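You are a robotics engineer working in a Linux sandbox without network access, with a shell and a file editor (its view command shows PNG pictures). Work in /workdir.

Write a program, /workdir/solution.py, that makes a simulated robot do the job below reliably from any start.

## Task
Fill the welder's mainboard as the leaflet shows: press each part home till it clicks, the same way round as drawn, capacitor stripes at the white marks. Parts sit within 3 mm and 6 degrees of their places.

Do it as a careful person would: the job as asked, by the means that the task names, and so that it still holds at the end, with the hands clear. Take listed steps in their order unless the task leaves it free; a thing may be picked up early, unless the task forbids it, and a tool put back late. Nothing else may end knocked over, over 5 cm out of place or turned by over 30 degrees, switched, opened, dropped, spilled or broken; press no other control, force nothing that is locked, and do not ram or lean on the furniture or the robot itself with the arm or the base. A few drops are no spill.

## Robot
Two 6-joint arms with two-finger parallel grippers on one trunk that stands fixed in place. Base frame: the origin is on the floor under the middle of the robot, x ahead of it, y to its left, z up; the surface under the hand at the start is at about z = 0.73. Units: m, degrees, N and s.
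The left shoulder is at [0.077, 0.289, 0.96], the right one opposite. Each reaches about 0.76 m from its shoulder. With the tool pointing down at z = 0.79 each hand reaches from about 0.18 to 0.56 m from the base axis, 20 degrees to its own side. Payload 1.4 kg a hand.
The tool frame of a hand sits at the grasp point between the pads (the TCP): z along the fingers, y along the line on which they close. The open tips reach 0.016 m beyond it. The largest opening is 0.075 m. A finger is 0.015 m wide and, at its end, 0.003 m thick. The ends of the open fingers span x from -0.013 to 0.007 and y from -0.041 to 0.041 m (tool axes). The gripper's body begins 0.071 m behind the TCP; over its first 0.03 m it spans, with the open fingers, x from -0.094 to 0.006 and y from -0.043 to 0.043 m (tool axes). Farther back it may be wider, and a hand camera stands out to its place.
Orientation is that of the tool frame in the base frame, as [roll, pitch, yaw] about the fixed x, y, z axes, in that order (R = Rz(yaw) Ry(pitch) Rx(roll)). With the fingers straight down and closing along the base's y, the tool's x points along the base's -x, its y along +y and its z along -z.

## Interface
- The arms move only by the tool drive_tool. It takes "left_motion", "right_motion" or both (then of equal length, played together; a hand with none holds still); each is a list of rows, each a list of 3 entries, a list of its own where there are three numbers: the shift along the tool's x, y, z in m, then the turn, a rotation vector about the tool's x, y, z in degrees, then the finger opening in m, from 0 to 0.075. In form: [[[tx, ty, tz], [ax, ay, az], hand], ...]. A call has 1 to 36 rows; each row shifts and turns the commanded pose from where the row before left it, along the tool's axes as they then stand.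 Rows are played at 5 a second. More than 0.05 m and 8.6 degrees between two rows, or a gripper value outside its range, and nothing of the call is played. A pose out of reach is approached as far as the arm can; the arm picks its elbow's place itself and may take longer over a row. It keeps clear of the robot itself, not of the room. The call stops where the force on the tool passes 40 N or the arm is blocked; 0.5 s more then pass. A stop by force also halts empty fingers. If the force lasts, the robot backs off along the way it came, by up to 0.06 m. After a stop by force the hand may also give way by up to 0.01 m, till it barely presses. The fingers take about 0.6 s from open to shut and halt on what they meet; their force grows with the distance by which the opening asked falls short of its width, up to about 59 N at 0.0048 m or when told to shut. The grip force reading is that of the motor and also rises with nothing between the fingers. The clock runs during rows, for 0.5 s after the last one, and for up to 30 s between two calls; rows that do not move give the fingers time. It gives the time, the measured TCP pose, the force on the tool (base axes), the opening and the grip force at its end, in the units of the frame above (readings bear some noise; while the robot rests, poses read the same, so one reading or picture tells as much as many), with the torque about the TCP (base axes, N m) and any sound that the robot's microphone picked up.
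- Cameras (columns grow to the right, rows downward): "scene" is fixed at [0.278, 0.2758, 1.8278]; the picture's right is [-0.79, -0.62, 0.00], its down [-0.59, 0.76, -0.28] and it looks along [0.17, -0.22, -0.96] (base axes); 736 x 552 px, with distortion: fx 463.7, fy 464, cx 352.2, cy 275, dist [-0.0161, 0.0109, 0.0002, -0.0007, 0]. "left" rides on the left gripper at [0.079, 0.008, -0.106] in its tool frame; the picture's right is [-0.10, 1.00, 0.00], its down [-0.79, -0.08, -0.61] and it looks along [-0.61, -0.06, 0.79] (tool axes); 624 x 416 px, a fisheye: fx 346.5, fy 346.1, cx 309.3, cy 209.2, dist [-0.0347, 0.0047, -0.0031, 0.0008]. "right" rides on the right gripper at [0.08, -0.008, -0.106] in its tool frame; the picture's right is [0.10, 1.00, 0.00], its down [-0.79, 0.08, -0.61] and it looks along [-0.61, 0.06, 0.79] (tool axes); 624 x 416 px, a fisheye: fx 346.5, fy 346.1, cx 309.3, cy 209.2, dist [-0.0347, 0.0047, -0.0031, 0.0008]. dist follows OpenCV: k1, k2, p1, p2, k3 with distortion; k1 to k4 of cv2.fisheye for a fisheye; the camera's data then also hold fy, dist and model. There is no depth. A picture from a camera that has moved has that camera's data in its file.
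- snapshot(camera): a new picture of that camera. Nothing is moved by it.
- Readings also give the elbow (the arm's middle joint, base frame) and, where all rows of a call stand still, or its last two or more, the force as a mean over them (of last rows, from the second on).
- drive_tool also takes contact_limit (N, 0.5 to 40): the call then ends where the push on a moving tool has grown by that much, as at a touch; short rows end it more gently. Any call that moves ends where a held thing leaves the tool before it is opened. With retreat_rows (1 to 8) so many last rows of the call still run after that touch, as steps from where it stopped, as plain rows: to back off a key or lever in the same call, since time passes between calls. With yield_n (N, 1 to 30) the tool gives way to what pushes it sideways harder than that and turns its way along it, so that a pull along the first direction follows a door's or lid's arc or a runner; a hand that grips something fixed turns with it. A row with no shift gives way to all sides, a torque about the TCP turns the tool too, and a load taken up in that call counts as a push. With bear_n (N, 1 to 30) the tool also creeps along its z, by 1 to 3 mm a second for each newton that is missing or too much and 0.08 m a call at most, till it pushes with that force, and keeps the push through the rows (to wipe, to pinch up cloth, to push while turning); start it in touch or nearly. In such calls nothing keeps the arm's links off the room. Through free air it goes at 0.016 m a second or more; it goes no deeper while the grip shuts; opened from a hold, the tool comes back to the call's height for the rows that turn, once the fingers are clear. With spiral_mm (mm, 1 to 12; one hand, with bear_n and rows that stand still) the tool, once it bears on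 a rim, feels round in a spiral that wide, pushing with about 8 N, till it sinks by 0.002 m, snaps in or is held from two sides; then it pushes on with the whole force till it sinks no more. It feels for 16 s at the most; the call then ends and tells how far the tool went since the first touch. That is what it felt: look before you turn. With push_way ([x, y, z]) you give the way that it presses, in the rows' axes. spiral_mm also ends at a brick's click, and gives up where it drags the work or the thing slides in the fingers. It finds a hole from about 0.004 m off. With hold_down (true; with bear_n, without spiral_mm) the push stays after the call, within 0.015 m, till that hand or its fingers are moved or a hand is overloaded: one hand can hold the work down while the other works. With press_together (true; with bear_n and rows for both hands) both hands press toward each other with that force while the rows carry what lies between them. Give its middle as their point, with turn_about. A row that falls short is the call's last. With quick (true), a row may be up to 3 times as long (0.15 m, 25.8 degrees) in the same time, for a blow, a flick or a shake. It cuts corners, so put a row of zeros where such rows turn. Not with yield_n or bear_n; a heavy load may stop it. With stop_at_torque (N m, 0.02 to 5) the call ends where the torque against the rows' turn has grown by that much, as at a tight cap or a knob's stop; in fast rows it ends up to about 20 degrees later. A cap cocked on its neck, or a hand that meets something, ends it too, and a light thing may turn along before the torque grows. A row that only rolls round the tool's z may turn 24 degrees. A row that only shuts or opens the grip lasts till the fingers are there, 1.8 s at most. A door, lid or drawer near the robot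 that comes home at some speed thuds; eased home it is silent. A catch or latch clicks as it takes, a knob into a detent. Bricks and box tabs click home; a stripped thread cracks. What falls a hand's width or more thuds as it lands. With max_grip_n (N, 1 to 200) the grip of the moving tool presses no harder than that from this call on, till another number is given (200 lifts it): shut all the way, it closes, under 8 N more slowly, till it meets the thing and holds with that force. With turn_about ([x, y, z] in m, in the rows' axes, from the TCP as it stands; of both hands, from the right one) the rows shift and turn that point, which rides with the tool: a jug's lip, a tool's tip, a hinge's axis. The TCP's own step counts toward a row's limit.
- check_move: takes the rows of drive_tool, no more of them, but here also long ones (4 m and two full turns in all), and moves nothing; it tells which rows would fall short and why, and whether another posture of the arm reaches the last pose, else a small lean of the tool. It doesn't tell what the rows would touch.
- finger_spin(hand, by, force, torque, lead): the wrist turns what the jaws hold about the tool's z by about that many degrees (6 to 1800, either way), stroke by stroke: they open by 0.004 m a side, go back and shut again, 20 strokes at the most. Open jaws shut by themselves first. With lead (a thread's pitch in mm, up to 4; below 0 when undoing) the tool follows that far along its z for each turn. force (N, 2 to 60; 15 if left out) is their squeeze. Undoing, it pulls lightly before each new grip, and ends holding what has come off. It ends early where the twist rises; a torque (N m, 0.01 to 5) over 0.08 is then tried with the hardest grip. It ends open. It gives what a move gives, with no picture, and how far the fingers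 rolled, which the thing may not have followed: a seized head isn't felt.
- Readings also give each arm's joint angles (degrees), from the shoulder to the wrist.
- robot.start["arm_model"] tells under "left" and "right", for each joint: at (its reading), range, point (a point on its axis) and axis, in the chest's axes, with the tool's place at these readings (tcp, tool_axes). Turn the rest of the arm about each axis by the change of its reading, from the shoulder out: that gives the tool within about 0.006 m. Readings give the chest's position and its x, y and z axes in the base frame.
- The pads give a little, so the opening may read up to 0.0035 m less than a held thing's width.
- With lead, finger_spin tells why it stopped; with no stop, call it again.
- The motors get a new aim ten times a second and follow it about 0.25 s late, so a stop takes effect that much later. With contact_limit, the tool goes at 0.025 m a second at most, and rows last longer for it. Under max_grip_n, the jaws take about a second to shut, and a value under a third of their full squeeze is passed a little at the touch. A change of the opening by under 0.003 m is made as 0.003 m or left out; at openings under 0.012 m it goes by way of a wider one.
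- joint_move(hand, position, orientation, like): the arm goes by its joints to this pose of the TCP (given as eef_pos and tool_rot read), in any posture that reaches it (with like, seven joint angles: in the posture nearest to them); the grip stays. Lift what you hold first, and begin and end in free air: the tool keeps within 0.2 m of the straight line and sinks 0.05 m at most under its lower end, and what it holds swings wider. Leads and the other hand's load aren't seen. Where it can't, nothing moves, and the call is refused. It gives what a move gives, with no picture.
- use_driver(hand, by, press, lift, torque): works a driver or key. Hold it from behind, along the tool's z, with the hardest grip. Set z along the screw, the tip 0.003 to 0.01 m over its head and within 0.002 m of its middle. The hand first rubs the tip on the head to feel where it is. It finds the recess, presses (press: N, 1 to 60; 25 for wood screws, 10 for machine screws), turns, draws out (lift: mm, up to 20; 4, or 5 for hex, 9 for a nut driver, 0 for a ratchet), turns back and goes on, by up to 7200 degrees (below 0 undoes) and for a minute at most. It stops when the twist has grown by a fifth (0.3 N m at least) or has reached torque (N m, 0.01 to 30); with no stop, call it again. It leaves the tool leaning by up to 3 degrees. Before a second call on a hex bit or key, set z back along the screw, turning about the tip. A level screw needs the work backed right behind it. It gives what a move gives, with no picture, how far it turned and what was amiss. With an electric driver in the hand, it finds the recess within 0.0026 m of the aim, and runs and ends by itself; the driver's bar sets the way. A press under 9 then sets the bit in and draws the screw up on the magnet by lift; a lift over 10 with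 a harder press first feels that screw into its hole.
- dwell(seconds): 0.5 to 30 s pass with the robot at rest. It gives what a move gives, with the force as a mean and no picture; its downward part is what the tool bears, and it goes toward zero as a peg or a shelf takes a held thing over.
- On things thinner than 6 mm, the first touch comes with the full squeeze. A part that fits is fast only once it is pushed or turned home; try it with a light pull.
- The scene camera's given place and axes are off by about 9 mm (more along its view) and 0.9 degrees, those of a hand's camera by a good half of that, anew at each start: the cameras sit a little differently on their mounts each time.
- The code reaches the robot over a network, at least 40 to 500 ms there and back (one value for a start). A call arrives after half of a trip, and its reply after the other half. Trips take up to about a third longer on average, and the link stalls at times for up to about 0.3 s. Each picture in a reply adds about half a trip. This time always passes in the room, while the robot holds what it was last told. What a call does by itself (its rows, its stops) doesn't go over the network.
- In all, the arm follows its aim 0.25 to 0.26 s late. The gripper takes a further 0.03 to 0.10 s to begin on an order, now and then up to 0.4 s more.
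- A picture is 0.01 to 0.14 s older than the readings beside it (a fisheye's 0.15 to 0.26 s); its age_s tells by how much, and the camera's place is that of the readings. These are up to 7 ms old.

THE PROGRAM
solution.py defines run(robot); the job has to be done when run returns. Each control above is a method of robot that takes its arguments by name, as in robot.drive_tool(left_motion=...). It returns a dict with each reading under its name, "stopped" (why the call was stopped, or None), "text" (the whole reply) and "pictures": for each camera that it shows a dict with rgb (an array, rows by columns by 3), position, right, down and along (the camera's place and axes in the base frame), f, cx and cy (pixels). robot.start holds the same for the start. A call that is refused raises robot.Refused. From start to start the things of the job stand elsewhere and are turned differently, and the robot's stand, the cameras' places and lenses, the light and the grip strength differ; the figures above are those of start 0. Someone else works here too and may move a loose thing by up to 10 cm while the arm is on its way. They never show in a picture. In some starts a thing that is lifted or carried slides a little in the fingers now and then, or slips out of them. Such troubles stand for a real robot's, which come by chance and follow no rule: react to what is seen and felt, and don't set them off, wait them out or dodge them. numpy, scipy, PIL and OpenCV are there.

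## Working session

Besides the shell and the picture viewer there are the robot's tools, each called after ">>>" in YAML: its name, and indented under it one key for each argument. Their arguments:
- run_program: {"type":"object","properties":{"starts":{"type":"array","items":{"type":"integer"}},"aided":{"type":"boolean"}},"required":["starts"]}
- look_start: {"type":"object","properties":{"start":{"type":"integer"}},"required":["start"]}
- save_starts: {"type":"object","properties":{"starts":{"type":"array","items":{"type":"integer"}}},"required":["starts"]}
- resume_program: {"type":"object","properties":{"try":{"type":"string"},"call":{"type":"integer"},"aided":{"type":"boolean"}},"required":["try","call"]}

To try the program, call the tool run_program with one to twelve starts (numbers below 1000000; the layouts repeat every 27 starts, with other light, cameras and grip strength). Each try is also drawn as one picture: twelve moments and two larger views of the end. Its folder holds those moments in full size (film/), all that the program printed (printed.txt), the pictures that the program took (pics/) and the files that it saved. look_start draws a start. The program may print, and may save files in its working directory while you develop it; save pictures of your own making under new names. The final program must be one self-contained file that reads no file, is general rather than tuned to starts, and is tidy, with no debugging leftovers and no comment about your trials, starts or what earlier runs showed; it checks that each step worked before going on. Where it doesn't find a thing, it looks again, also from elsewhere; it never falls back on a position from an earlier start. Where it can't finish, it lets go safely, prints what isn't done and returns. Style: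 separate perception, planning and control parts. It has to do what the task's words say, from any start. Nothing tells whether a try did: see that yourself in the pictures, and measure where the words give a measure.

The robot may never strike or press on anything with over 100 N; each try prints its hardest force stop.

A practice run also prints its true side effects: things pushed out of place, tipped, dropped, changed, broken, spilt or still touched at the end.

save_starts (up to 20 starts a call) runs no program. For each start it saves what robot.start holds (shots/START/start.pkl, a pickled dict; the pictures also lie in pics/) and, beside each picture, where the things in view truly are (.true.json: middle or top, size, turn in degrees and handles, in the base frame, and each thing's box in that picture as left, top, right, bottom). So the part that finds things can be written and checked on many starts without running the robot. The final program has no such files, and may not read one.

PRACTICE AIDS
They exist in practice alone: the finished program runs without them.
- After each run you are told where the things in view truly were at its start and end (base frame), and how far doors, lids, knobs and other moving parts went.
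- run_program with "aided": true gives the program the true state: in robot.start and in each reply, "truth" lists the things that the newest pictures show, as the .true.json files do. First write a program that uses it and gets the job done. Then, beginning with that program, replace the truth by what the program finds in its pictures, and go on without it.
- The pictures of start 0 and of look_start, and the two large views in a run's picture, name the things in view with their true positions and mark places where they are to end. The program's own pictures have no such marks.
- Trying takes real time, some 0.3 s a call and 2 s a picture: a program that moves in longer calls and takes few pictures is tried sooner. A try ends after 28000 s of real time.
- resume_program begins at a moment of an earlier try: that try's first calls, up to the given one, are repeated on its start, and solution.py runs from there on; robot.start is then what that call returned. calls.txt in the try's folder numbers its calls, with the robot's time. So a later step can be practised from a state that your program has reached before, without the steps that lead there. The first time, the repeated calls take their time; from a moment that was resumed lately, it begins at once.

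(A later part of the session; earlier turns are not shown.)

View /tmp/m0.png

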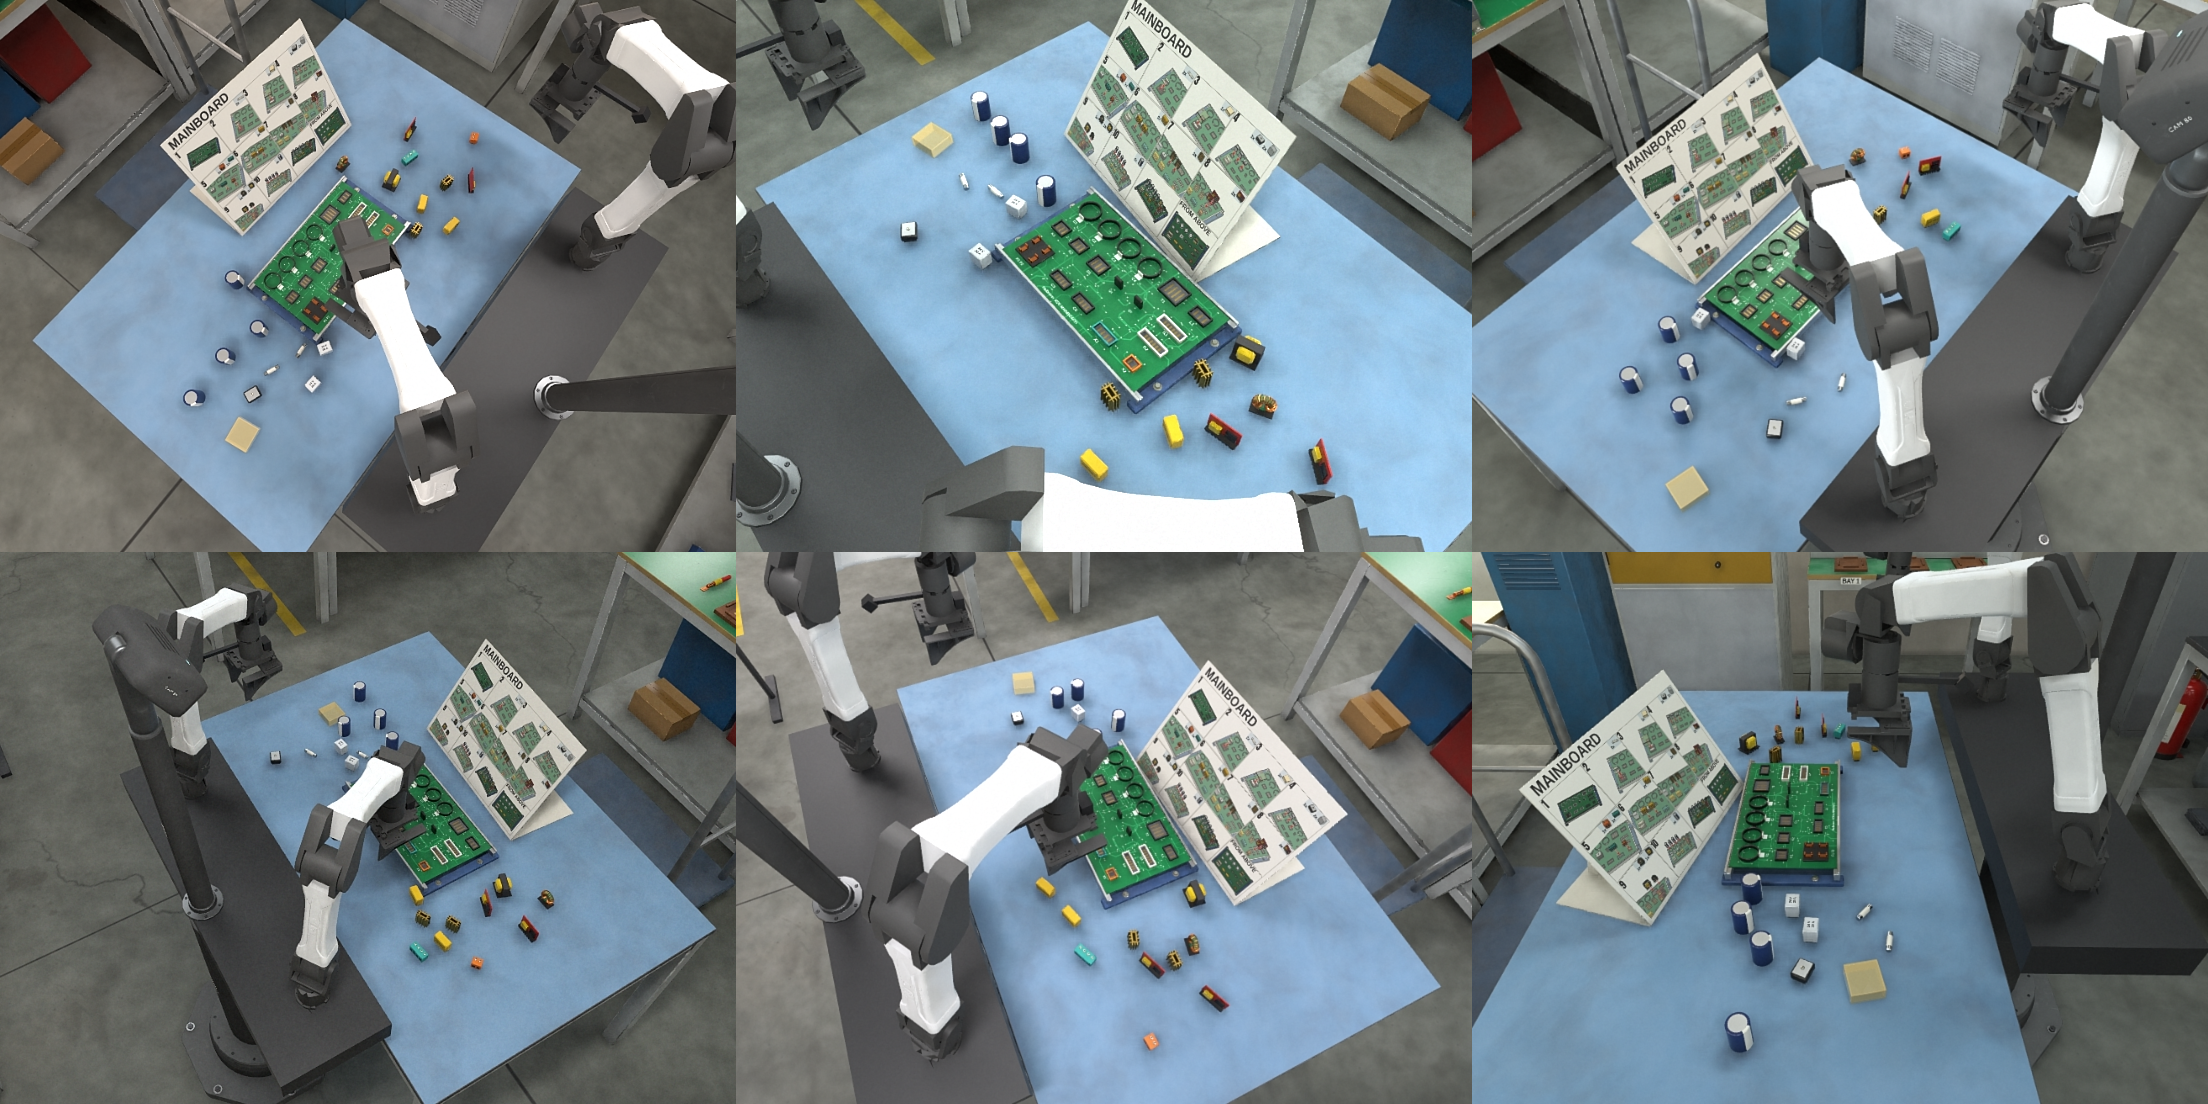

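```bash
cd /workdir; python3 -c "
import json, collections, numpy as np
D=collections.defaultdict(list)
for i in range(20):
    j=json.load(open(f'shots/{i}/pics/000_scene.true.json'))
    for t in j['things']: D[t['name']].append(t['centre']+[t['yaw'],t['tilt']]+t['size'])
np.set_printoptions(precision=3,suppress=True,linewidth=200)
for k,v in D.items():
    v=np.array(v); print(k,len(v)); print('  ',v.min(0)); print('  ',v.max(0))
    print('  ',sorted(v[:,3].astype(int).tolist()))
"
```

```text
bus capacitor 80
   [   0.484    0.206    0.755 -127.       0.       0.035    0.035    0.05 ]
   [  0.676   0.511   0.755 -53.      0.      0.035   0.035   0.05 ]
   [-127, -126, -125, -124, -123, -119, -119, -119, -118, -118, -116, -116, -115, -114, -110, -108, -107, -106, -106, -106, -104, -103, -102, -101, -100, -99, -99, -99, -97, -97, -94, -94, -93, -92, -87, -87, -87, -86, -86, -86, -85, -85, -84, -83, -81, -80, -80, -79, -78, -78, -77, -77, -76, -76, -75, -75, -74, -74, -73, -73, -72, -72, -72, -70, -69, -67, -65, -65, -65, -64, -64, -63, -62, -61, -58, -58, -57, -55, -55, -53]
auxiliary transformer 19
   [   0.532   -0.255    0.751 -128.       0.       0.044    0.036    0.043]
   [  0.664  -0.196   0.751 -53.      0.      0.044   0.036   0.043]
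   [-128, -125, -121, -119, -118, -112, -104, -100, -96, -93, -92, -88, -78, -76, -73, -70, -70, -68, -53]
mains choke 20
   [   0.537   -0.336    0.753 -124.       0.       0.037    0.022    0.046]
   [  0.661  -0.194   0.753 -55.      0.      0.037   0.022   0.046]
   [-124, -116, -116, -113, -113, -107, -101, -99, -94, -91, -88, -82, -79, -73, -73, -70, -61, -61, -58, -55]
plug-in relay 40
   [   0.36     0.16     0.747 -129.       0.       0.03     0.024    0.034]
   [  0.601   0.345   0.747 -56.      0.      0.03    0.024   0.034]
   [-129, -126, -120, -119, -117, -116, -114, -111, -109, -108, -102, -102, -99, -98, -96, -94, -94, -93, -91, -90, -89, -86, -83, -83, -82, -82, -82, -79, -77, -76, -75, -73, -73, -70, -66, -65, -64, -62, -57, -56]
diode bridge 20
   [   0.304    0.26     0.739 -122.       0.       0.034    0.028    0.019]
   [  0.543   0.41    0.739 -50.      0.      0.034   0.028   0.019]
   [-122, -120, -117, -116, -114, -112, -110, -108, -107, -104, -99, -99, -96, -94, -91, -88, -76, -68, -56, -50]
clip-on heat sink 40
   [   0.356   -0.324    0.748 -128.       0.       0.032    0.02     0.036]
   [  0.614  -0.095   0.748 -53.      0.      0.032   0.02    0.036]
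   [-128, -124, -117, -114, -114, -110, -105, -103, -100, -100, -100, -97, -97, -97, -97, -96, -94, -94, -92, -91, -88, -88, -88, -86, -86, -84, -83, -81, -78, -77, -74, -72, -68, -67, -66, -64, -60, -58, -57, -53]
gate driver card 40
   [   0.35    -0.433    0.752 -127.       0.       0.054    0.013    0.044]
   [  0.67   -0.259   0.752 -51.      0.      0.054   0.013   0.044]
   [-127, -124, -124, -122, -117, -116, -113, -111, -111, -110, -103, -99, -96, -95, -94, -92, -90, -89, -89, -87, -86, -86, -84, -83, -81, -78, -77, -77, -72, -72, -71, -71, -68, -67, -66, -64, -54, -53, -53, -51]
board fuse 40
   [   0.293    0.134    0.735 -129.       0.       0.038    0.01     0.01 ]
   [  0.541   0.381   0.735 -54.      0.      0.038   0.01    0.01 ]
   [-129, -128, -128, -123, -118, -117, -115, -112, -111, -108, -108, -107, -106, -103, -102, -102, -100, -100, -99, -99, -98, -96, -92, -88, -88, -86, -85, -84, -71, -71, -69, -69, -68, -67, -67, -66, -65, -60, -57, -54]
fuse cover 20
   [   0.342    0.396    0.742 -123.       0.       0.056    0.054    0.024]
   [  0.56    0.527   0.742 -56.      0.      0.056   0.054   0.024]
   [-123, -119, -114, -114, -105, -104, -103, -102, -101, -96, -96, -87, -87, -81, -80, -80, -78, -78, -77, -56]
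snubber capacitor 1
   [  0.558  -0.214   0.747 -63.      0.      0.04    0.019   0.034]
   [  0.558  -0.214   0.747 -63.      0.      0.04    0.019   0.034]
   [-63]
```

```bash
mkdir -p /workdir/dev; cd /workdir; cat > dev/cam.py <<'E'
import numpy as np, cv2, json
def rays(c, px):
    px=np.asarray(px,float).reshape(-1,1,2)
    K=np.array([[c['f'],0,c['cx']],[0,c['fy'],c['cy']],[0,0,1.]])
    d=np.array(c['dist'],float)
    u=cv2.fisheye.undistortPoints(px,K,d) if c['model']=='fisheye' else cv2.undistortPoints(px,K,d)
    u=u.reshape(-1,2)
    R=np.array([c['right'],c['down'],c['along']],float).T
    return np.c_[u,np.ones(len(u))]@R.T
def hit(c,px,z):
    r=rays(c,px); p=np.array(c['position'])
    return p+r*((z-p[2])/r[:,2])[:,None]
E
python3 -c "
import sys; sys.path.insert(0,'dev')
from cam import *
c=json.load(open('shots/0/pics/000_scene.json'))
print(hit(c,[(241,235),(352,124)],0.73))
for z in (0.9,0.95,1.0): print(hit(c,[(160,145),(300,19)],z))
c=json.load(open('shots/1/pics/000_scene.json'))
print(hit(c,[(271,247),(357,189),(500,324),(406,398)],0.75))
"
cat > solution.py <<'E'
import numpy as np
from scipy.spatial.transform import Rotation as Rot
def rpy(yaw=0,tilt=0):
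    R=Rot.from_euler('z',yaw,degrees=True)*Rot.from_euler('y',-tilt,degrees=True)*Rot.from_euler('xyz',[180,0,180],degrees=True)
    return R.as_euler('xyz',degrees=True).tolist()
def run(robot):
    def go(h,p,yaw=0,tilt=0):
        try:
            r=robot.joint_move(hand=h,position=list(p),orientation=rpy(yaw,tilt))
        except robot.Refused as e:
            print('refused',p,yaw,tilt,e); return
        print(p,yaw,tilt,'->',r[h+'_eef_pos'],r[h+'_tool_rot'],r[h+'_joint angles'],r['clock'],r['stopped'])
        r=robot.dwell(seconds=0.5)
        r=robot.snapshot(camera=h)
        return r
    r=go('left',(0.45,0.1,0.92),0,0)
    print(r['text'])
    go('left',(0.55,0.15,0.95),0,35)
    go('left',(0.66,0.14,0.98),0,50)
    go('left',(0.66,0.02,0.98),0,50)
    go('left',(0.66,-0.05,0.98),-10,50)
    go('left',(0.66,0.14,0.89),0,45)
    go('left',(0.66,0.04,0.89),0,45)
    go('left',(0.66,-0.05,0.89),-10,45)
    go('left',(0.5,0.1,0.85),0,0)
    go('left',(0.5,0.0,0.85),0,0)
    go('left',(0.5,-0.08,0.85),0,0)
    go('left',(0.45,0.0,0.88),0,-20)
    go('left',(0.3,0.4,0.95),0,0)
    robot.snapshot(camera='scene')
    r=robot.drive_tool(left_motion=[[[0,0,0.01],[0,0,0],0.03]]*3)
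    print(r['text']); print(r.keys(), r['pictures'].keys())
E
```

```text
[[ 0.76000957  0.11722548  0.73      ]
 [ 0.73859758 -0.31008191  0.73      ]]
[[ 0.97692923  0.09287849  0.9       ]
 [ 0.95508279 -0.37647548  0.9       ]]
[[ 0.93926329  0.1027363   0.95      ]
 [ 0.91859417 -0.34132375  0.95      ]]
[[ 0.90159734  0.11259411  1.        ]
 [ 0.88210555 -0.30617202  1.        ]]
[[ 0.44725942  0.18970837  0.75      ]
 [ 0.64458205  0.19920774  0.75      ]
 [ 0.64278539 -0.16429251  0.75      ]
 [ 0.44164948 -0.16655232  0.75      ]]
```

>>> run_program:
  starts: [0]

```text
start 0: the program ran to its end; ended at 14 s after 25 calls; force stops 0; side effects: none; picture: runs/003_start0/film.png
truly, at the start (base frame, m): bus capacitor middle [0.546, 0.264, 0.755], turned -77.0 degrees; bus capacitor middle [0.67, 0.212, 0.755], turned -53.0 degrees; bus capacitor middle [0.564, 0.36, 0.755], turned -100.0 degrees; bus capacitor middle [0.558, 0.471, 0.755], turned -115.0 degrees; auxiliary transformer middle [0.532, -0.234, 0.751], turned -78.0 degrees; mains choke middle [0.661, -0.194, 0.753], turned -91.0 degrees; plug-in relay middle [0.398, 0.205, 0.747], turned -120.0 degrees; plug-in relay middle [0.368, 0.284, 0.747], turned -96.0 degrees; diode bridge middle [0.462, 0.386, 0.739], turned -110.0 degrees; clip-on heat sink middle [0.402, -0.161, 0.748], turned -86.0 degrees; clip-on heat sink middle [0.418, -0.315, 0.748], turned -100.0 degrees; gate driver card middle [0.368, -0.359, 0.752], turned -54.0 degrees; gate driver card middle [0.579, -0.382, 0.752], turned -83.0 degrees; board fuse middle [0.465, 0.319, 0.735], turned -112.0 degrees; board fuse middle [0.44, 0.242, 0.735], turned -84.0 degrees; fuse cover middle [0.422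, 0.464, 0.742], turned -81.0 degrees
truly, at the end (base frame, m): bus capacitor middle [0.546, 0.264, 0.755], turned -77.0 degrees; bus capacitor middle [0.67, 0.212, 0.755], turned -53.0 degrees; bus capacitor middle [0.564, 0.36, 0.755], turned -100.0 degrees; bus capacitor middle [0.558, 0.471, 0.755], turned -115.0 degrees; auxiliary transformer middle [0.532, -0.234, 0.751], turned -78.0 degrees; mains choke middle [0.661, -0.194, 0.753], turned -91.0 degrees; plug-in relay middle [0.398, 0.205, 0.747], turned -120.0 degrees; plug-in relay middle [0.368, 0.284, 0.747], turned -96.0 degrees; diode bridge middle [0.462, 0.386, 0.739], turned -110.0 degrees; clip-on heat sink middle [0.402, -0.161, 0.748], turned -86.0 degrees; clip-on heat sink middle [0.418, -0.315, 0.748], turned -100.0 degrees; gate driver card middle [0.368, -0.359, 0.752], turned -54.0 degrees; gate driver card middle [0.579, -0.382, 0.752], turned -83.0 degrees; board fuse middle [0.465, 0.319, 0.735], turned -112.0 degrees; board fuse middle [0.44, 0.242, 0.735], turned -84.0 degrees; fuse cover middle [0.422, 0.464, 0.742], turned -81.0 degrees
(0.45, 0.1, 0.92) 0 0 -> [0.4535, 0.0994, 0.9212] [-179.5, 1.5, -178.8] [24.6, 50.8, 0.0, 44.7, 82.9, 90.2, 25.8] 1.3 None
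taken
(0.55, 0.15, 0.95) 0 35 -> [0.5413, 0.1479, 0.9421] [-179.2, 31.4, -179.2] [19.2, 34.2, 0.0, 71.3, 44.4, 99.4, 17.2] 3.7 None
(0.66, 0.14, 0.98) 0 50 -> [0.6515, 0.1352, 0.9841] [-177.9, 49.0, -178.9] [18.0, 48.0, 0.0, 46.8, 37.3, 102.2, 12.7] 6.1 None
refused (0.66, 0.02, 0.98) 0 50 it found no way there; nothing moved
refused (0.66, -0.05, 0.98) -10 50 it found no way there; nothing moved
(0.66, 0.14, 0.89) 0 45 -> [0.6521, 0.1379, 0.8935] [179.3, 43.5, 179.2] [17.7, 54.1, 0.0, 53.3, 30.6, 102.3, 12.5] 8.5 None
refused (0.66, 0.04, 0.89) 0 45 it found no way there; nothing moved
refused (0.66, -0.05, 0.89) -10 45 it found no way there; nothing moved
refused (0.5, 0.1, 0.85) 0 0 it found no way there; nothing moved
refused (0.5, 0.0, 0.85) 0 0 it found no way there; nothing moved
refused (0.5, -0.08, 0.85) 0 0 it found no way there; nothing moved
refused (0.45, 0.0, 0.88) 0 -20 it found no way there; nothing moved
(0.3, 0.4, 0.95) 0 0 -> [0.3073, 0.4058, 0.9494] [177.7, 0.9, -178.2] [-19.1, 7.3, 0.0, 103.6, 67.5, 92.0, -17.3] 11.7 None
clock: 14.3
left_eef_pos: [0.2975, 0.401, 0.927]
left_tool_rot: [179.0, -0.5, -179.4]
left_force: [1.2, 0.4, 2.3]
left_ft_torque: [0.08, 0.15, 0.07]
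left_opening: 0.0304
left_finger_force: 0.0
left_joint angles: [-19.2, 7.4, 0.0, 109.0, 63.8, 91.1, -18.6]
left_elbow: [0.1109, 0.3179, 1.222]
right_eef_pos: [0.2569, -0.473, 0.9606]
right_tool_rot: [179.6, 0.0, 179.2]
right_force: [0.3, 0.2, -0.6]
right_ft_torque: [0.02, 0.06, 0.01]
right_opening: 0.075
right_finger_force: 0.0
right_joint angles: [-36.0, 5.7, 0.0, 102.9, 71.5, 89.6, -35.2]
right_elbow: [0.0979, -0.327, 1.2228]
left joints allow a turn about the tool's z of: [100.0, -140.0]
chest position: [-0.0, 0.0001, 0.9599]
chest axes: [[1.0, 0.0, 0.0], [0.0, 1.0, 0.0], [0.0, 0.0, 1.0]]
dict_keys(['stopped', 'text', 'clock', 'left_eef_pos', 'left_tool_rot', 'left_force', 'left_ft_torque', 'left_opening', 'left_finger_force', 'left_joint angles', 'left_elbow', 'right_eef_pos', 'right_tool_rot', 'right_force', 'right_ft_torque', 'right_opening', 'right_finger_force', 'right_joint angles', 'right_elbow', "left joints allow a turn about the tool's z of", 'chest position', 'chest axes', 'pictures']) dict_keys([])
```

```bash
cd /workdir; ls runs/003_start0 runs/003_start0/pics; cat runs/003_start0/calls.txt | head -8 | cut -c1-200; python3 -c "
import cv2,glob,numpy as np
f=sorted(glob.glob('runs/003_start0/pics/*left.png'))
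print(f)
ims=[cv2.imread(x) for x in f]
ims=[cv2.resize(cv2.rotate(i,cv2.ROTATE_180),None,fx=1.5,fy=1.5,interpolation=cv2.INTER_CUBIC) for i in ims[-5:-1]]
cv2.imwrite('/tmp/a.png',np.vstack([np.hstack(ims[:2]),np.hstack(ims[2:4])]))
"
```

```text
runs/003_start0:
calls.txt
film
film.png
pics
printed.txt
solution.py

runs/003_start0/pics:
000_left.json
000_left.png
000_right.json
000_right.png
000_scene.json
000_scene.png
003_left.json
003_left.png
006_left.json
006_left.png
010_left.json
010_left.png
015_left.json
015_left.png
025_left.json
025_left.png
026_scene.json
026_scene.png
1 1.3 s joint_move
2 2.4 s dwell
3 2.5 s snapshot
4 3.7 s joint_move
5 4.8 s dwell
6 4.9 s snapshot
7 6.1 s joint_move
8 7.2 s dwell
['runs/003_start0/pics/000_left.png', 'runs/003_start0/pics/003_left.png', 'runs/003_start0/pics/006_left.png', 'runs/003_start0/pics/010_left.png', 'runs/003_start0/pics/015_left.png', 'runs/003_start0/pics/025_left.png']
```

View /tmp/a.png

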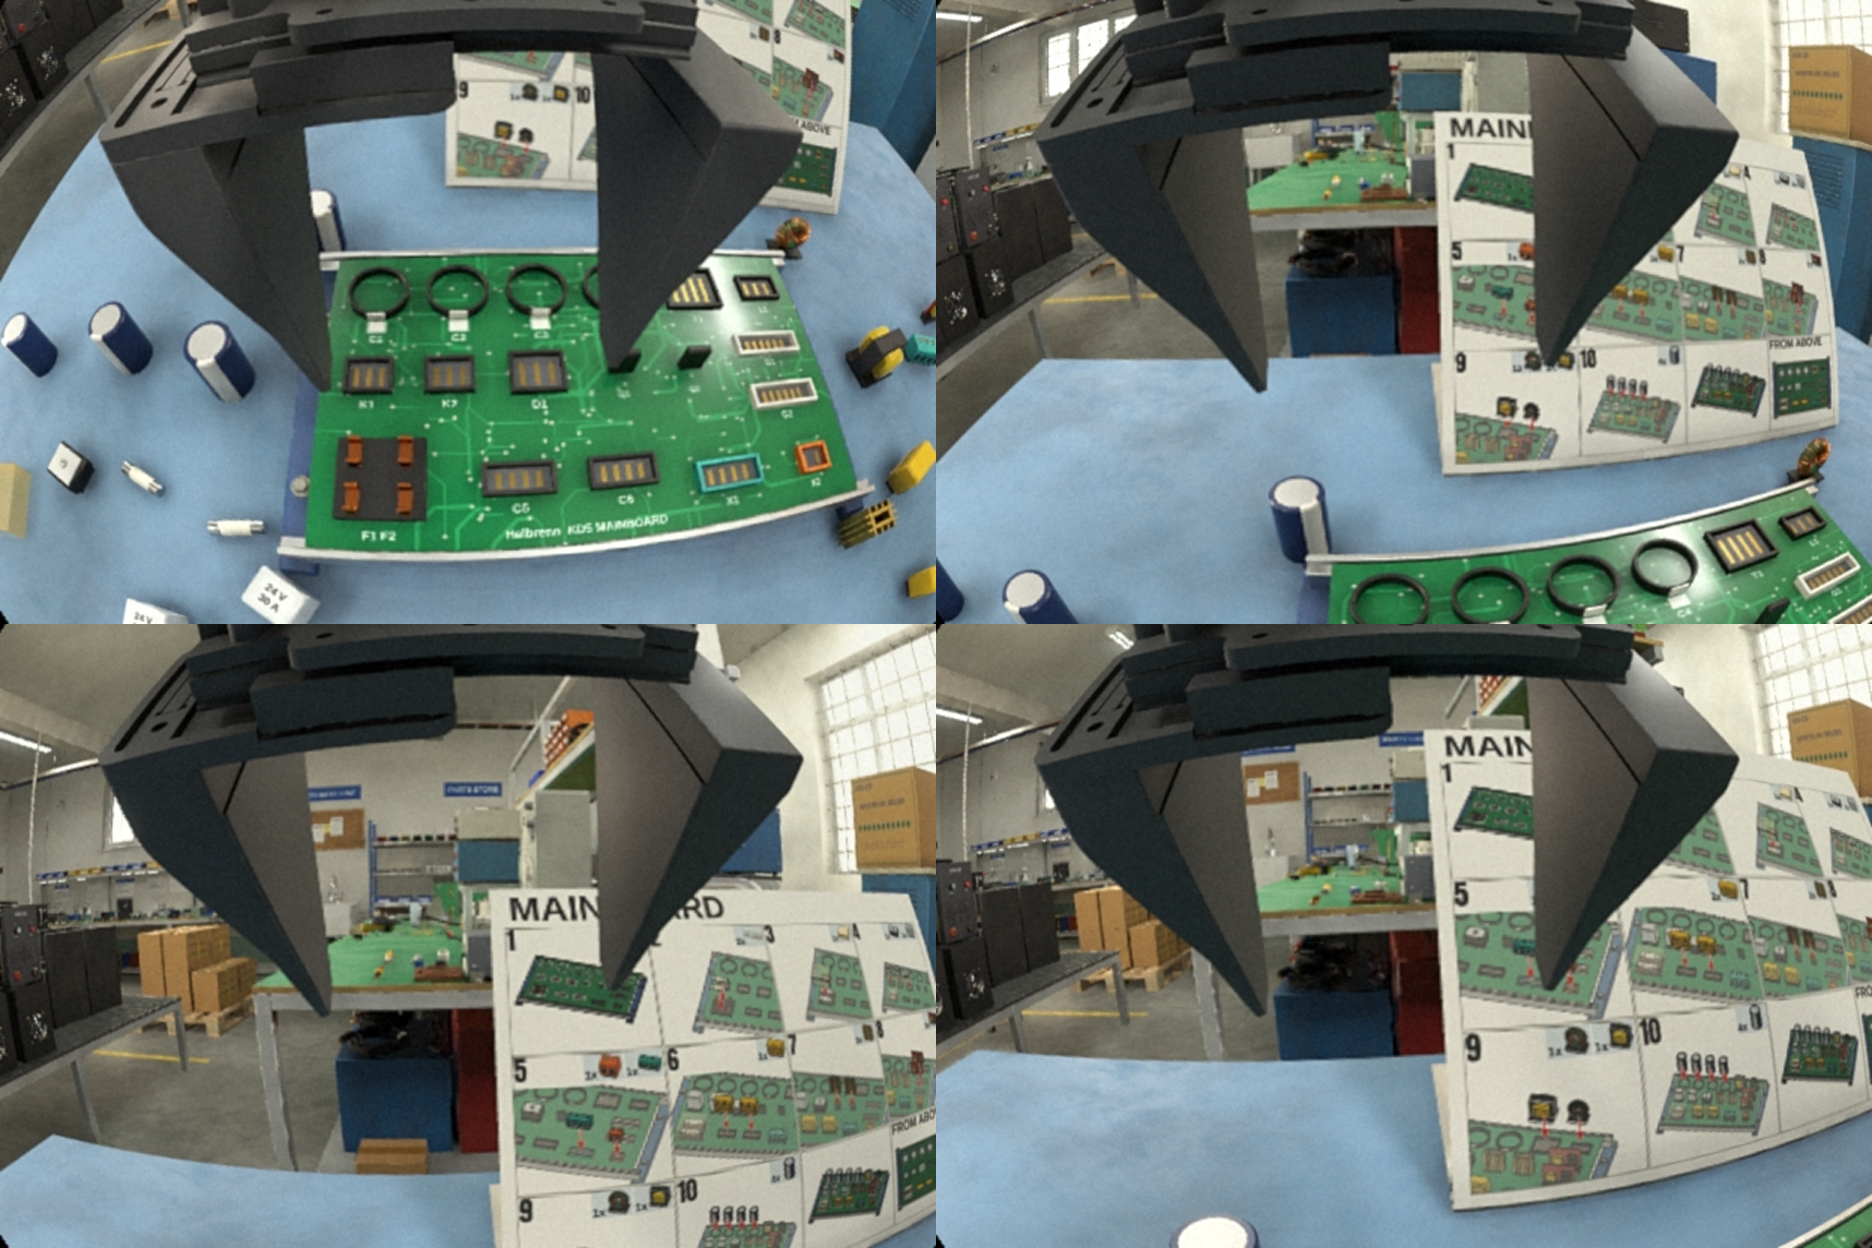

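```bash
cd /workdir; cat > dev/kin.py <<'E'
import numpy as np, pickle
from scipy.spatial.transform import Rotation as Rot
def rv(v): return Rot.from_rotvec(v).as_matrix()
DOWN=np.diag([-1.,1,-1])
def tool(yaw=0,tilt=0,roll=0):
    return Rot.from_euler('ZYX',[yaw,-tilt,roll],degrees=True).as_matrix()@DOWN
class Kin:
    def __init__(s,start,h):
        m=start['arm_model'][h]; s.idx=[0,1,3,4,5,6]
        s.c=np.array(start['chest position']); 
        s.at=np.array(m['at'])[s.idx]; s.rng=np.array(m['range'])[s.idx]
        s.pt=np.array(m['point'])[s.idx]+s.c; s.ax=np.array(m['axis'])[s.idx]; s.ax/=np.linalg.norm(s.ax,axis=1)[:,None]
        s.tcp=np.array(m['tcp'])+s.c; s.R=np.array(m['tool_axes']).T
    def fk(s,q,jac=False):
        R=np.eye(3); t=np.zeros(3); A=[];P=[]
        for a,p,d in zip(s.ax,s.pt,np.radians(q-s.at)):
            A.append(R@a);P.append(R@p+t)
            r=rv(a*d); t=t+R@(p-r@p); R=R@r
        x=R@s.tcp+t
        if not jac: return x,R@s.R
        A=np.array(A);P=np.array(P)
        return x,R@s.R,np.vstack([np.cross(A,x-P).T,A.T]),P
    def ik(s,p,R,q=None):
        if q is None:
            q=np.array([0,30,80,60,90,0.])
        q=q.copy()
        for i in range(60):
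            x,r,J,_=s.fk(q,True)
            e=np.r_[p-x,0.3*Rot.from_matrix(R@r.T).as_rotvec()]
            if np.linalg.norm(e)<1e-5: break
            J=J*np.array([1,1,1,.3,.3,.3])[:,None]
            d=np.degrees(np.linalg.solve(J.T@J+1e-4*np.eye(6),J.T@e))
            d*=min(1,20/np.abs(d).max())
            q=np.clip(q+d,s.rng[:,0],s.rng[:,1])
        return q,np.linalg.norm(e)
if __name__=='__main__':
    np.set_printoptions(precision=3,suppress=True,linewidth=200)
    st=pickle.load(open('/workdir/shots/0/start.pkl','rb'))
    k=Kin(st,'left')
    print(k.fk(np.array([24.6, 50.8, 44.7, 82.9, 90.2, 25.8])))
    for q4 in range(2,60,6):
        x,R,J,P=k.fk(np.array([0,60,q4,30,90,0.]),True); print(q4,np.linalg.norm(P[3]-P[1]))
    for name,p in [('C1',(0.615,0.165,0.785)),('C2',(0.615,0.11,0.785)),('C3',(0.615,0.06,0.785)),('C4',(0.615,0.01,0.785)),('T1',(0.615,-0.06,0.78)),('L1',(0.615,-0.12,0.78)),('K1',(0.55,0.165,0.77)),('D1',(0.55,0.06,0.765)),('Q1',(0.55,0.,0.775)),('F',(0.48,0.16,0.765)),('C5',(0.47,0.07,0.77)),('far',(0.676,0.21,0.765)),('far2',(0.6,0.51,0.765))]:
        for h in ('left','right'):
            k=Kin(st,h); out=[]
            for t in range(-10,50,5):
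                q,e=k.ik(np.array(p),tool(0,t))
                if e<1e-3: out.append((t,int(q[2]),int(q[3])))
            print(name,h,out[:4])
E
python3 dev/kin.py
```

```text
(array([0.454, 0.1  , 0.922]), array([[-0.999, -0.021,  0.027],
       [-0.021,  1.   , -0.008],
       [-0.027, -0.009, -1.   ]]))
2 0.5134880895609734
8 0.5155507446963175
14 0.5162010536633904
20 0.5154372312023957
26 0.5132613741973502
32 0.5096794560291366
38 0.5047013104954079
44 0.498340605359544
50 0.49061480563312093
56 0.4815451267417362
C1 left [(20, 18, 61), (25, 46, 42), (30, 60, 30), (35, 70, 19)]
C1 right []
C2 left [(25, 28, 52), (30, 48, 36), (35, 61, 24), (40, 70, 14)]
C2 right []
C3 left [(30, 27, 47), (35, 47, 32), (40, 59, 20), (45, 68, 10)]
C3 right []
C4 left [(40, 41, 30), (45, 54, 18)]
C4 right [(40, 28, 38), (45, 46, 23)]
T1 left []
T1 right [(30, 28, 46), (35, 48, 31), (40, 59, 19), (45, 68, 9)]
L1 left []
L1 right [(25, 34, 48), (30, 51, 34), (35, 63, 22), (40, 72, 12)]
K1 left [(5, 26, 70), (10, 48, 55), (15, 61, 43), (20, 71, 33)]
K1 right []
D1 left [(15, 31, 59), (20, 49, 45), (25, 61, 34), (30, 70, 24)]
D1 right [(35, 35, 40), (40, 49, 28), (45, 58, 17)]
Q1 left [(25, 37, 48), (30, 52, 36), (35, 62, 26), (40, 71, 16)]
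Q1 right [(25, 37, 48), (30, 52, 36), (35, 62, 26), (40, 71, 16)]
F left [(-10, 37, 77), (-5, 52, 65), (0, 64, 55), (5, 73, 46)]
F right [(45, 30, 39)]
C5 left [(-5, 32, 76), (0, 49, 63), (5, 60, 54), (10, 70, 45)]
C5 right [(20, 38, 54), (25, 51, 44), (30, 60, 35), (35, 68, 27)]
far left [(35, 40, 31), (40, 54, 17), (45, 65, 6)]
far right []
far2 left [(25, 39, 44), (30, 54, 31), (35, 65, 20), (40, 73, 10)]
far2 right []
```

```bash
cd /workdir; cat > dev/base_explore.py <<'E'
import numpy as np
from scipy.spatial.transform import Rotation as Rot
E
sed -n '1,/^if __name__/p' dev/kin.py | grep -v '^if __name__' > solution.py; cat >> solution.py <<'E'
def run(robot):
    K={h:Kin(robot.start,h) for h in ('left','right')}
    def go(h,p,yaw=0,tilt=0,pull=True):
        p=np.array(p,float)
        R=tool(yaw,tilt)
        while True:
            q,e=K[h].ik(p,R)
            if e<1e-3 and q[2]>28: break
            p[0]-=0.005
        try:
            r=robot.joint_move(hand=h,position=p.tolist(),orientation=Rot.from_matrix(R).as_euler('xyz',degrees=True).tolist())
        except robot.Refused as e:
            print('refused',p,yaw,tilt,e); return
        print(p,yaw,tilt,'->',r[h+'_eef_pos'],r[h+'_tool_rot'],r['stopped'])
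        r=robot.dwell(seconds=0.5)
        return robot.snapshot(camera=h)
    go('left',(0.6,0.1,0.98),-20,45)
    go('left',(0.76,0.1,1.02),-20,62)
    go('left',(0.74,0.06,0.95),-25,58)
    go('left',(0.72,0.06,0.87),-25,50)
    go('left',(0.72,-0.02,0.87),-30,52)
    go('left',(0.74,-0.02,0.95),-30,60)
    go('left',(0.74,-0.02,1.02),-30,65)
    go('left',(0.35,0.35,0.98),0,0)
    go('right',(0.55,-0.25,0.98),0,40)
    go('right',(0.76,-0.25,1.02),0,60)
    go('right',(0.74,-0.25,0.95),0,55)
    go('right',(0.72,-0.25,0.87),0,48)
    go('right',(0.72,-0.15,0.87),15,50)
    go('right',(0.74,-0.15,0.95),15,57)
    go('right',(0.76,-0.15,1.02),15,62)
E
```

```text
(no output)
```

>>> run_program:
  starts: [0]

```text
start 0: the program ran to its end; ended at 35 s after 45 calls; force stops 0; side effects: none; picture: runs/004_start0/film.png
truly, at the start (base frame, m): bus capacitor middle [0.546, 0.264, 0.755], turned -77.0 degrees; bus capacitor middle [0.67, 0.212, 0.755], turned -53.0 degrees; bus capacitor middle [0.564, 0.36, 0.755], turned -100.0 degrees; bus capacitor middle [0.558, 0.471, 0.755], turned -115.0 degrees; auxiliary transformer middle [0.532, -0.234, 0.751], turned -78.0 degrees; mains choke middle [0.661, -0.194, 0.753], turned -91.0 degrees; plug-in relay middle [0.398, 0.205, 0.747], turned -120.0 degrees; plug-in relay middle [0.368, 0.284, 0.747], turned -96.0 degrees; diode bridge middle [0.462, 0.386, 0.739], turned -110.0 degrees; clip-on heat sink middle [0.402, -0.161, 0.748], turned -86.0 degrees; clip-on heat sink middle [0.418, -0.315, 0.748], turned -100.0 degrees; gate driver card middle [0.368, -0.359, 0.752], turned -54.0 degrees; gate driver card middle [0.579, -0.382, 0.752], turned -83.0 degrees; board fuse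 middle [0.465, 0.319, 0.735], turned -112.0 degrees; board fuse middle [0.44, 0.242, 0.735], turned -84.0 degrees; fuse cover middle [0.422, 0.464, 0.742], turned -81.0 degrees
truly, at the end (base frame, m): bus capacitor middle [0.546, 0.264, 0.755], turned -77.0 degrees; bus capacitor middle [0.67, 0.212, 0.755], turned -53.0 degrees; bus capacitor middle [0.564, 0.36, 0.755], turned -100.0 degrees; bus capacitor middle [0.558, 0.471, 0.755], turned -115.0 degrees; auxiliary transformer middle [0.532, -0.234, 0.751], turned -78.0 degrees; mains choke middle [0.661, -0.194, 0.753], turned -91.0 degrees; plug-in relay middle [0.398, 0.205, 0.747], turned -120.0 degrees; plug-in relay middle [0.368, 0.284, 0.747], turned -96.0 degrees; diode bridge middle [0.462, 0.386, 0.739], turned -110.0 degrees; clip-on heat sink middle [0.402, -0.161, 0.748], turned -86.0 degrees; clip-on heat sink middle [0.418, -0.315, 0.748], turned -100.0 degrees; gate driver card middle [0.368, -0.359, 0.752], turned -54.0 degrees; gate driver card middle [0.579, -0.382, 0.752], turned -83.0 degrees; board fuse middle [0.465, 0.319, 0.735], turned -112.0 degrees; board fuse middle [0.44, 0.242, 0.735], turned -84.0 degrees; fuse cover middle [0.422, 0.464, 0.742], turned -81.0 degrees
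[0.6  0.1  0.98] -20 45 -> [0.5852, 0.1111, 0.9734] [-177.4, 41.3, 165.0] None
[0.705 0.1   1.02 ] -20 62 -> [0.699, 0.1047, 1.0229] [-179.6, 60.9, 161.9] None
[0.7  0.06 0.95] -25 58 -> [0.6962, 0.065, 0.9616] [-179.6, 57.6, 156.8] None
[0.69 0.06 0.87] -25 50 -> [0.6897, 0.0626, 0.8711] [-179.1, 50.0, 156.6] None
[ 0.665 -0.02   0.87 ] -30 52 -> [0.6565, -0.0272, 0.8805] [-179.6, 51.8, 148.4] None
[ 0.675 -0.02   0.95 ] -30 60 -> [0.6685, -0.0237, 0.9185] [179.6, 56.4, 148.6] None
[ 0.67 -0.02  1.02] -30 65 -> [0.6725, -0.0233, 0.992] [178.9, 63.2, 148.3] None
[0.35 0.35 0.98] 0 0 -> [0.3605, 0.3494, 0.9758] [-179.8, 1.2, -179.1] None
[ 0.55 -0.25  0.98] 0 40 -> [0.5364, -0.2426, 0.9783] [-179.7, 38.0, -175.9] None
[ 0.725 -0.25   1.02 ] 0 60 -> [0.7169, -0.2418, 1.0267] [177.8, 59.3, 179.1] None
[ 0.73 -0.25  0.95] 0 55 -> [0.7267, -0.2416, 0.9645] [178.7, 55.4, 179.8] None
[ 0.72 -0.25  0.87] 0 48 -> [0.7216, -0.244, 0.885] [179.6, 49.0, -179.6] None
[ 0.72 -0.15  0.87] 15 50 -> [0.7171, -0.1475, 0.8822] [-180.0, 50.1, -166.5] None
[ 0.725 -0.15   0.95 ] 15 57 -> [0.7202, -0.1484, 0.9177] [180.0, 53.3, -165.8] None
[ 0.72 -0.15  1.02] 15 62 -> [0.723, -0.1477, 0.9923] [-179.9, 60.0, -165.6] None
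```

```bash
cd /workdir; cat > dev/leaf.py <<'E'
import cv2,glob,numpy as np,json,sys
sys.path.insert(0,'dev')
def undist(f,zoom=2.0,W=1000,H=760,pitch=12):
    im=cv2.imread(f); c=json.load(open(f[:-4]+'.json'))
    K=np.array([[c['f'],0,c['cx']],[0,c['fy'],c['cy']],[0,0,1.]])
    P=np.array([[346*zoom,0,W/2],[0,346*zoom,H/2],[0,0,1.]])
    R=cv2.Rodrigues(np.array([-np.radians(pitch),0,0]))[0]
    m=cv2.fisheye.initUndistortRectifyMap(K,np.array(c['dist']),R,P,(W,H),cv2.CV_32FC1)
    return cv2.rotate(cv2.remap(im,*m,cv2.INTER_LANCZOS4),cv2.ROTATE_180)
f=sorted(glob.glob('runs/004_start0/pics/*.png'))
f=[x for x in f if '.png' in x][3:]
print(f)
ims=[undist(f[i],1.9,1000,640,10) for i in (1,2,3,5)]
cv2.imwrite('/tmp/a.png',np.vstack([np.hstack(ims[:2]),np.hstack(ims[2:4])]))
ims=[undist(f[i],1.9,1000,640,10) for i in (10,12,13,14)]
cv2.imwrite('/tmp/b.png',np.vstack([np.hstack(ims[:2]),np.hstack(ims[2:4])]))
E
python3 dev/leaf.py >/dev/null
```

```text
(no output)
```

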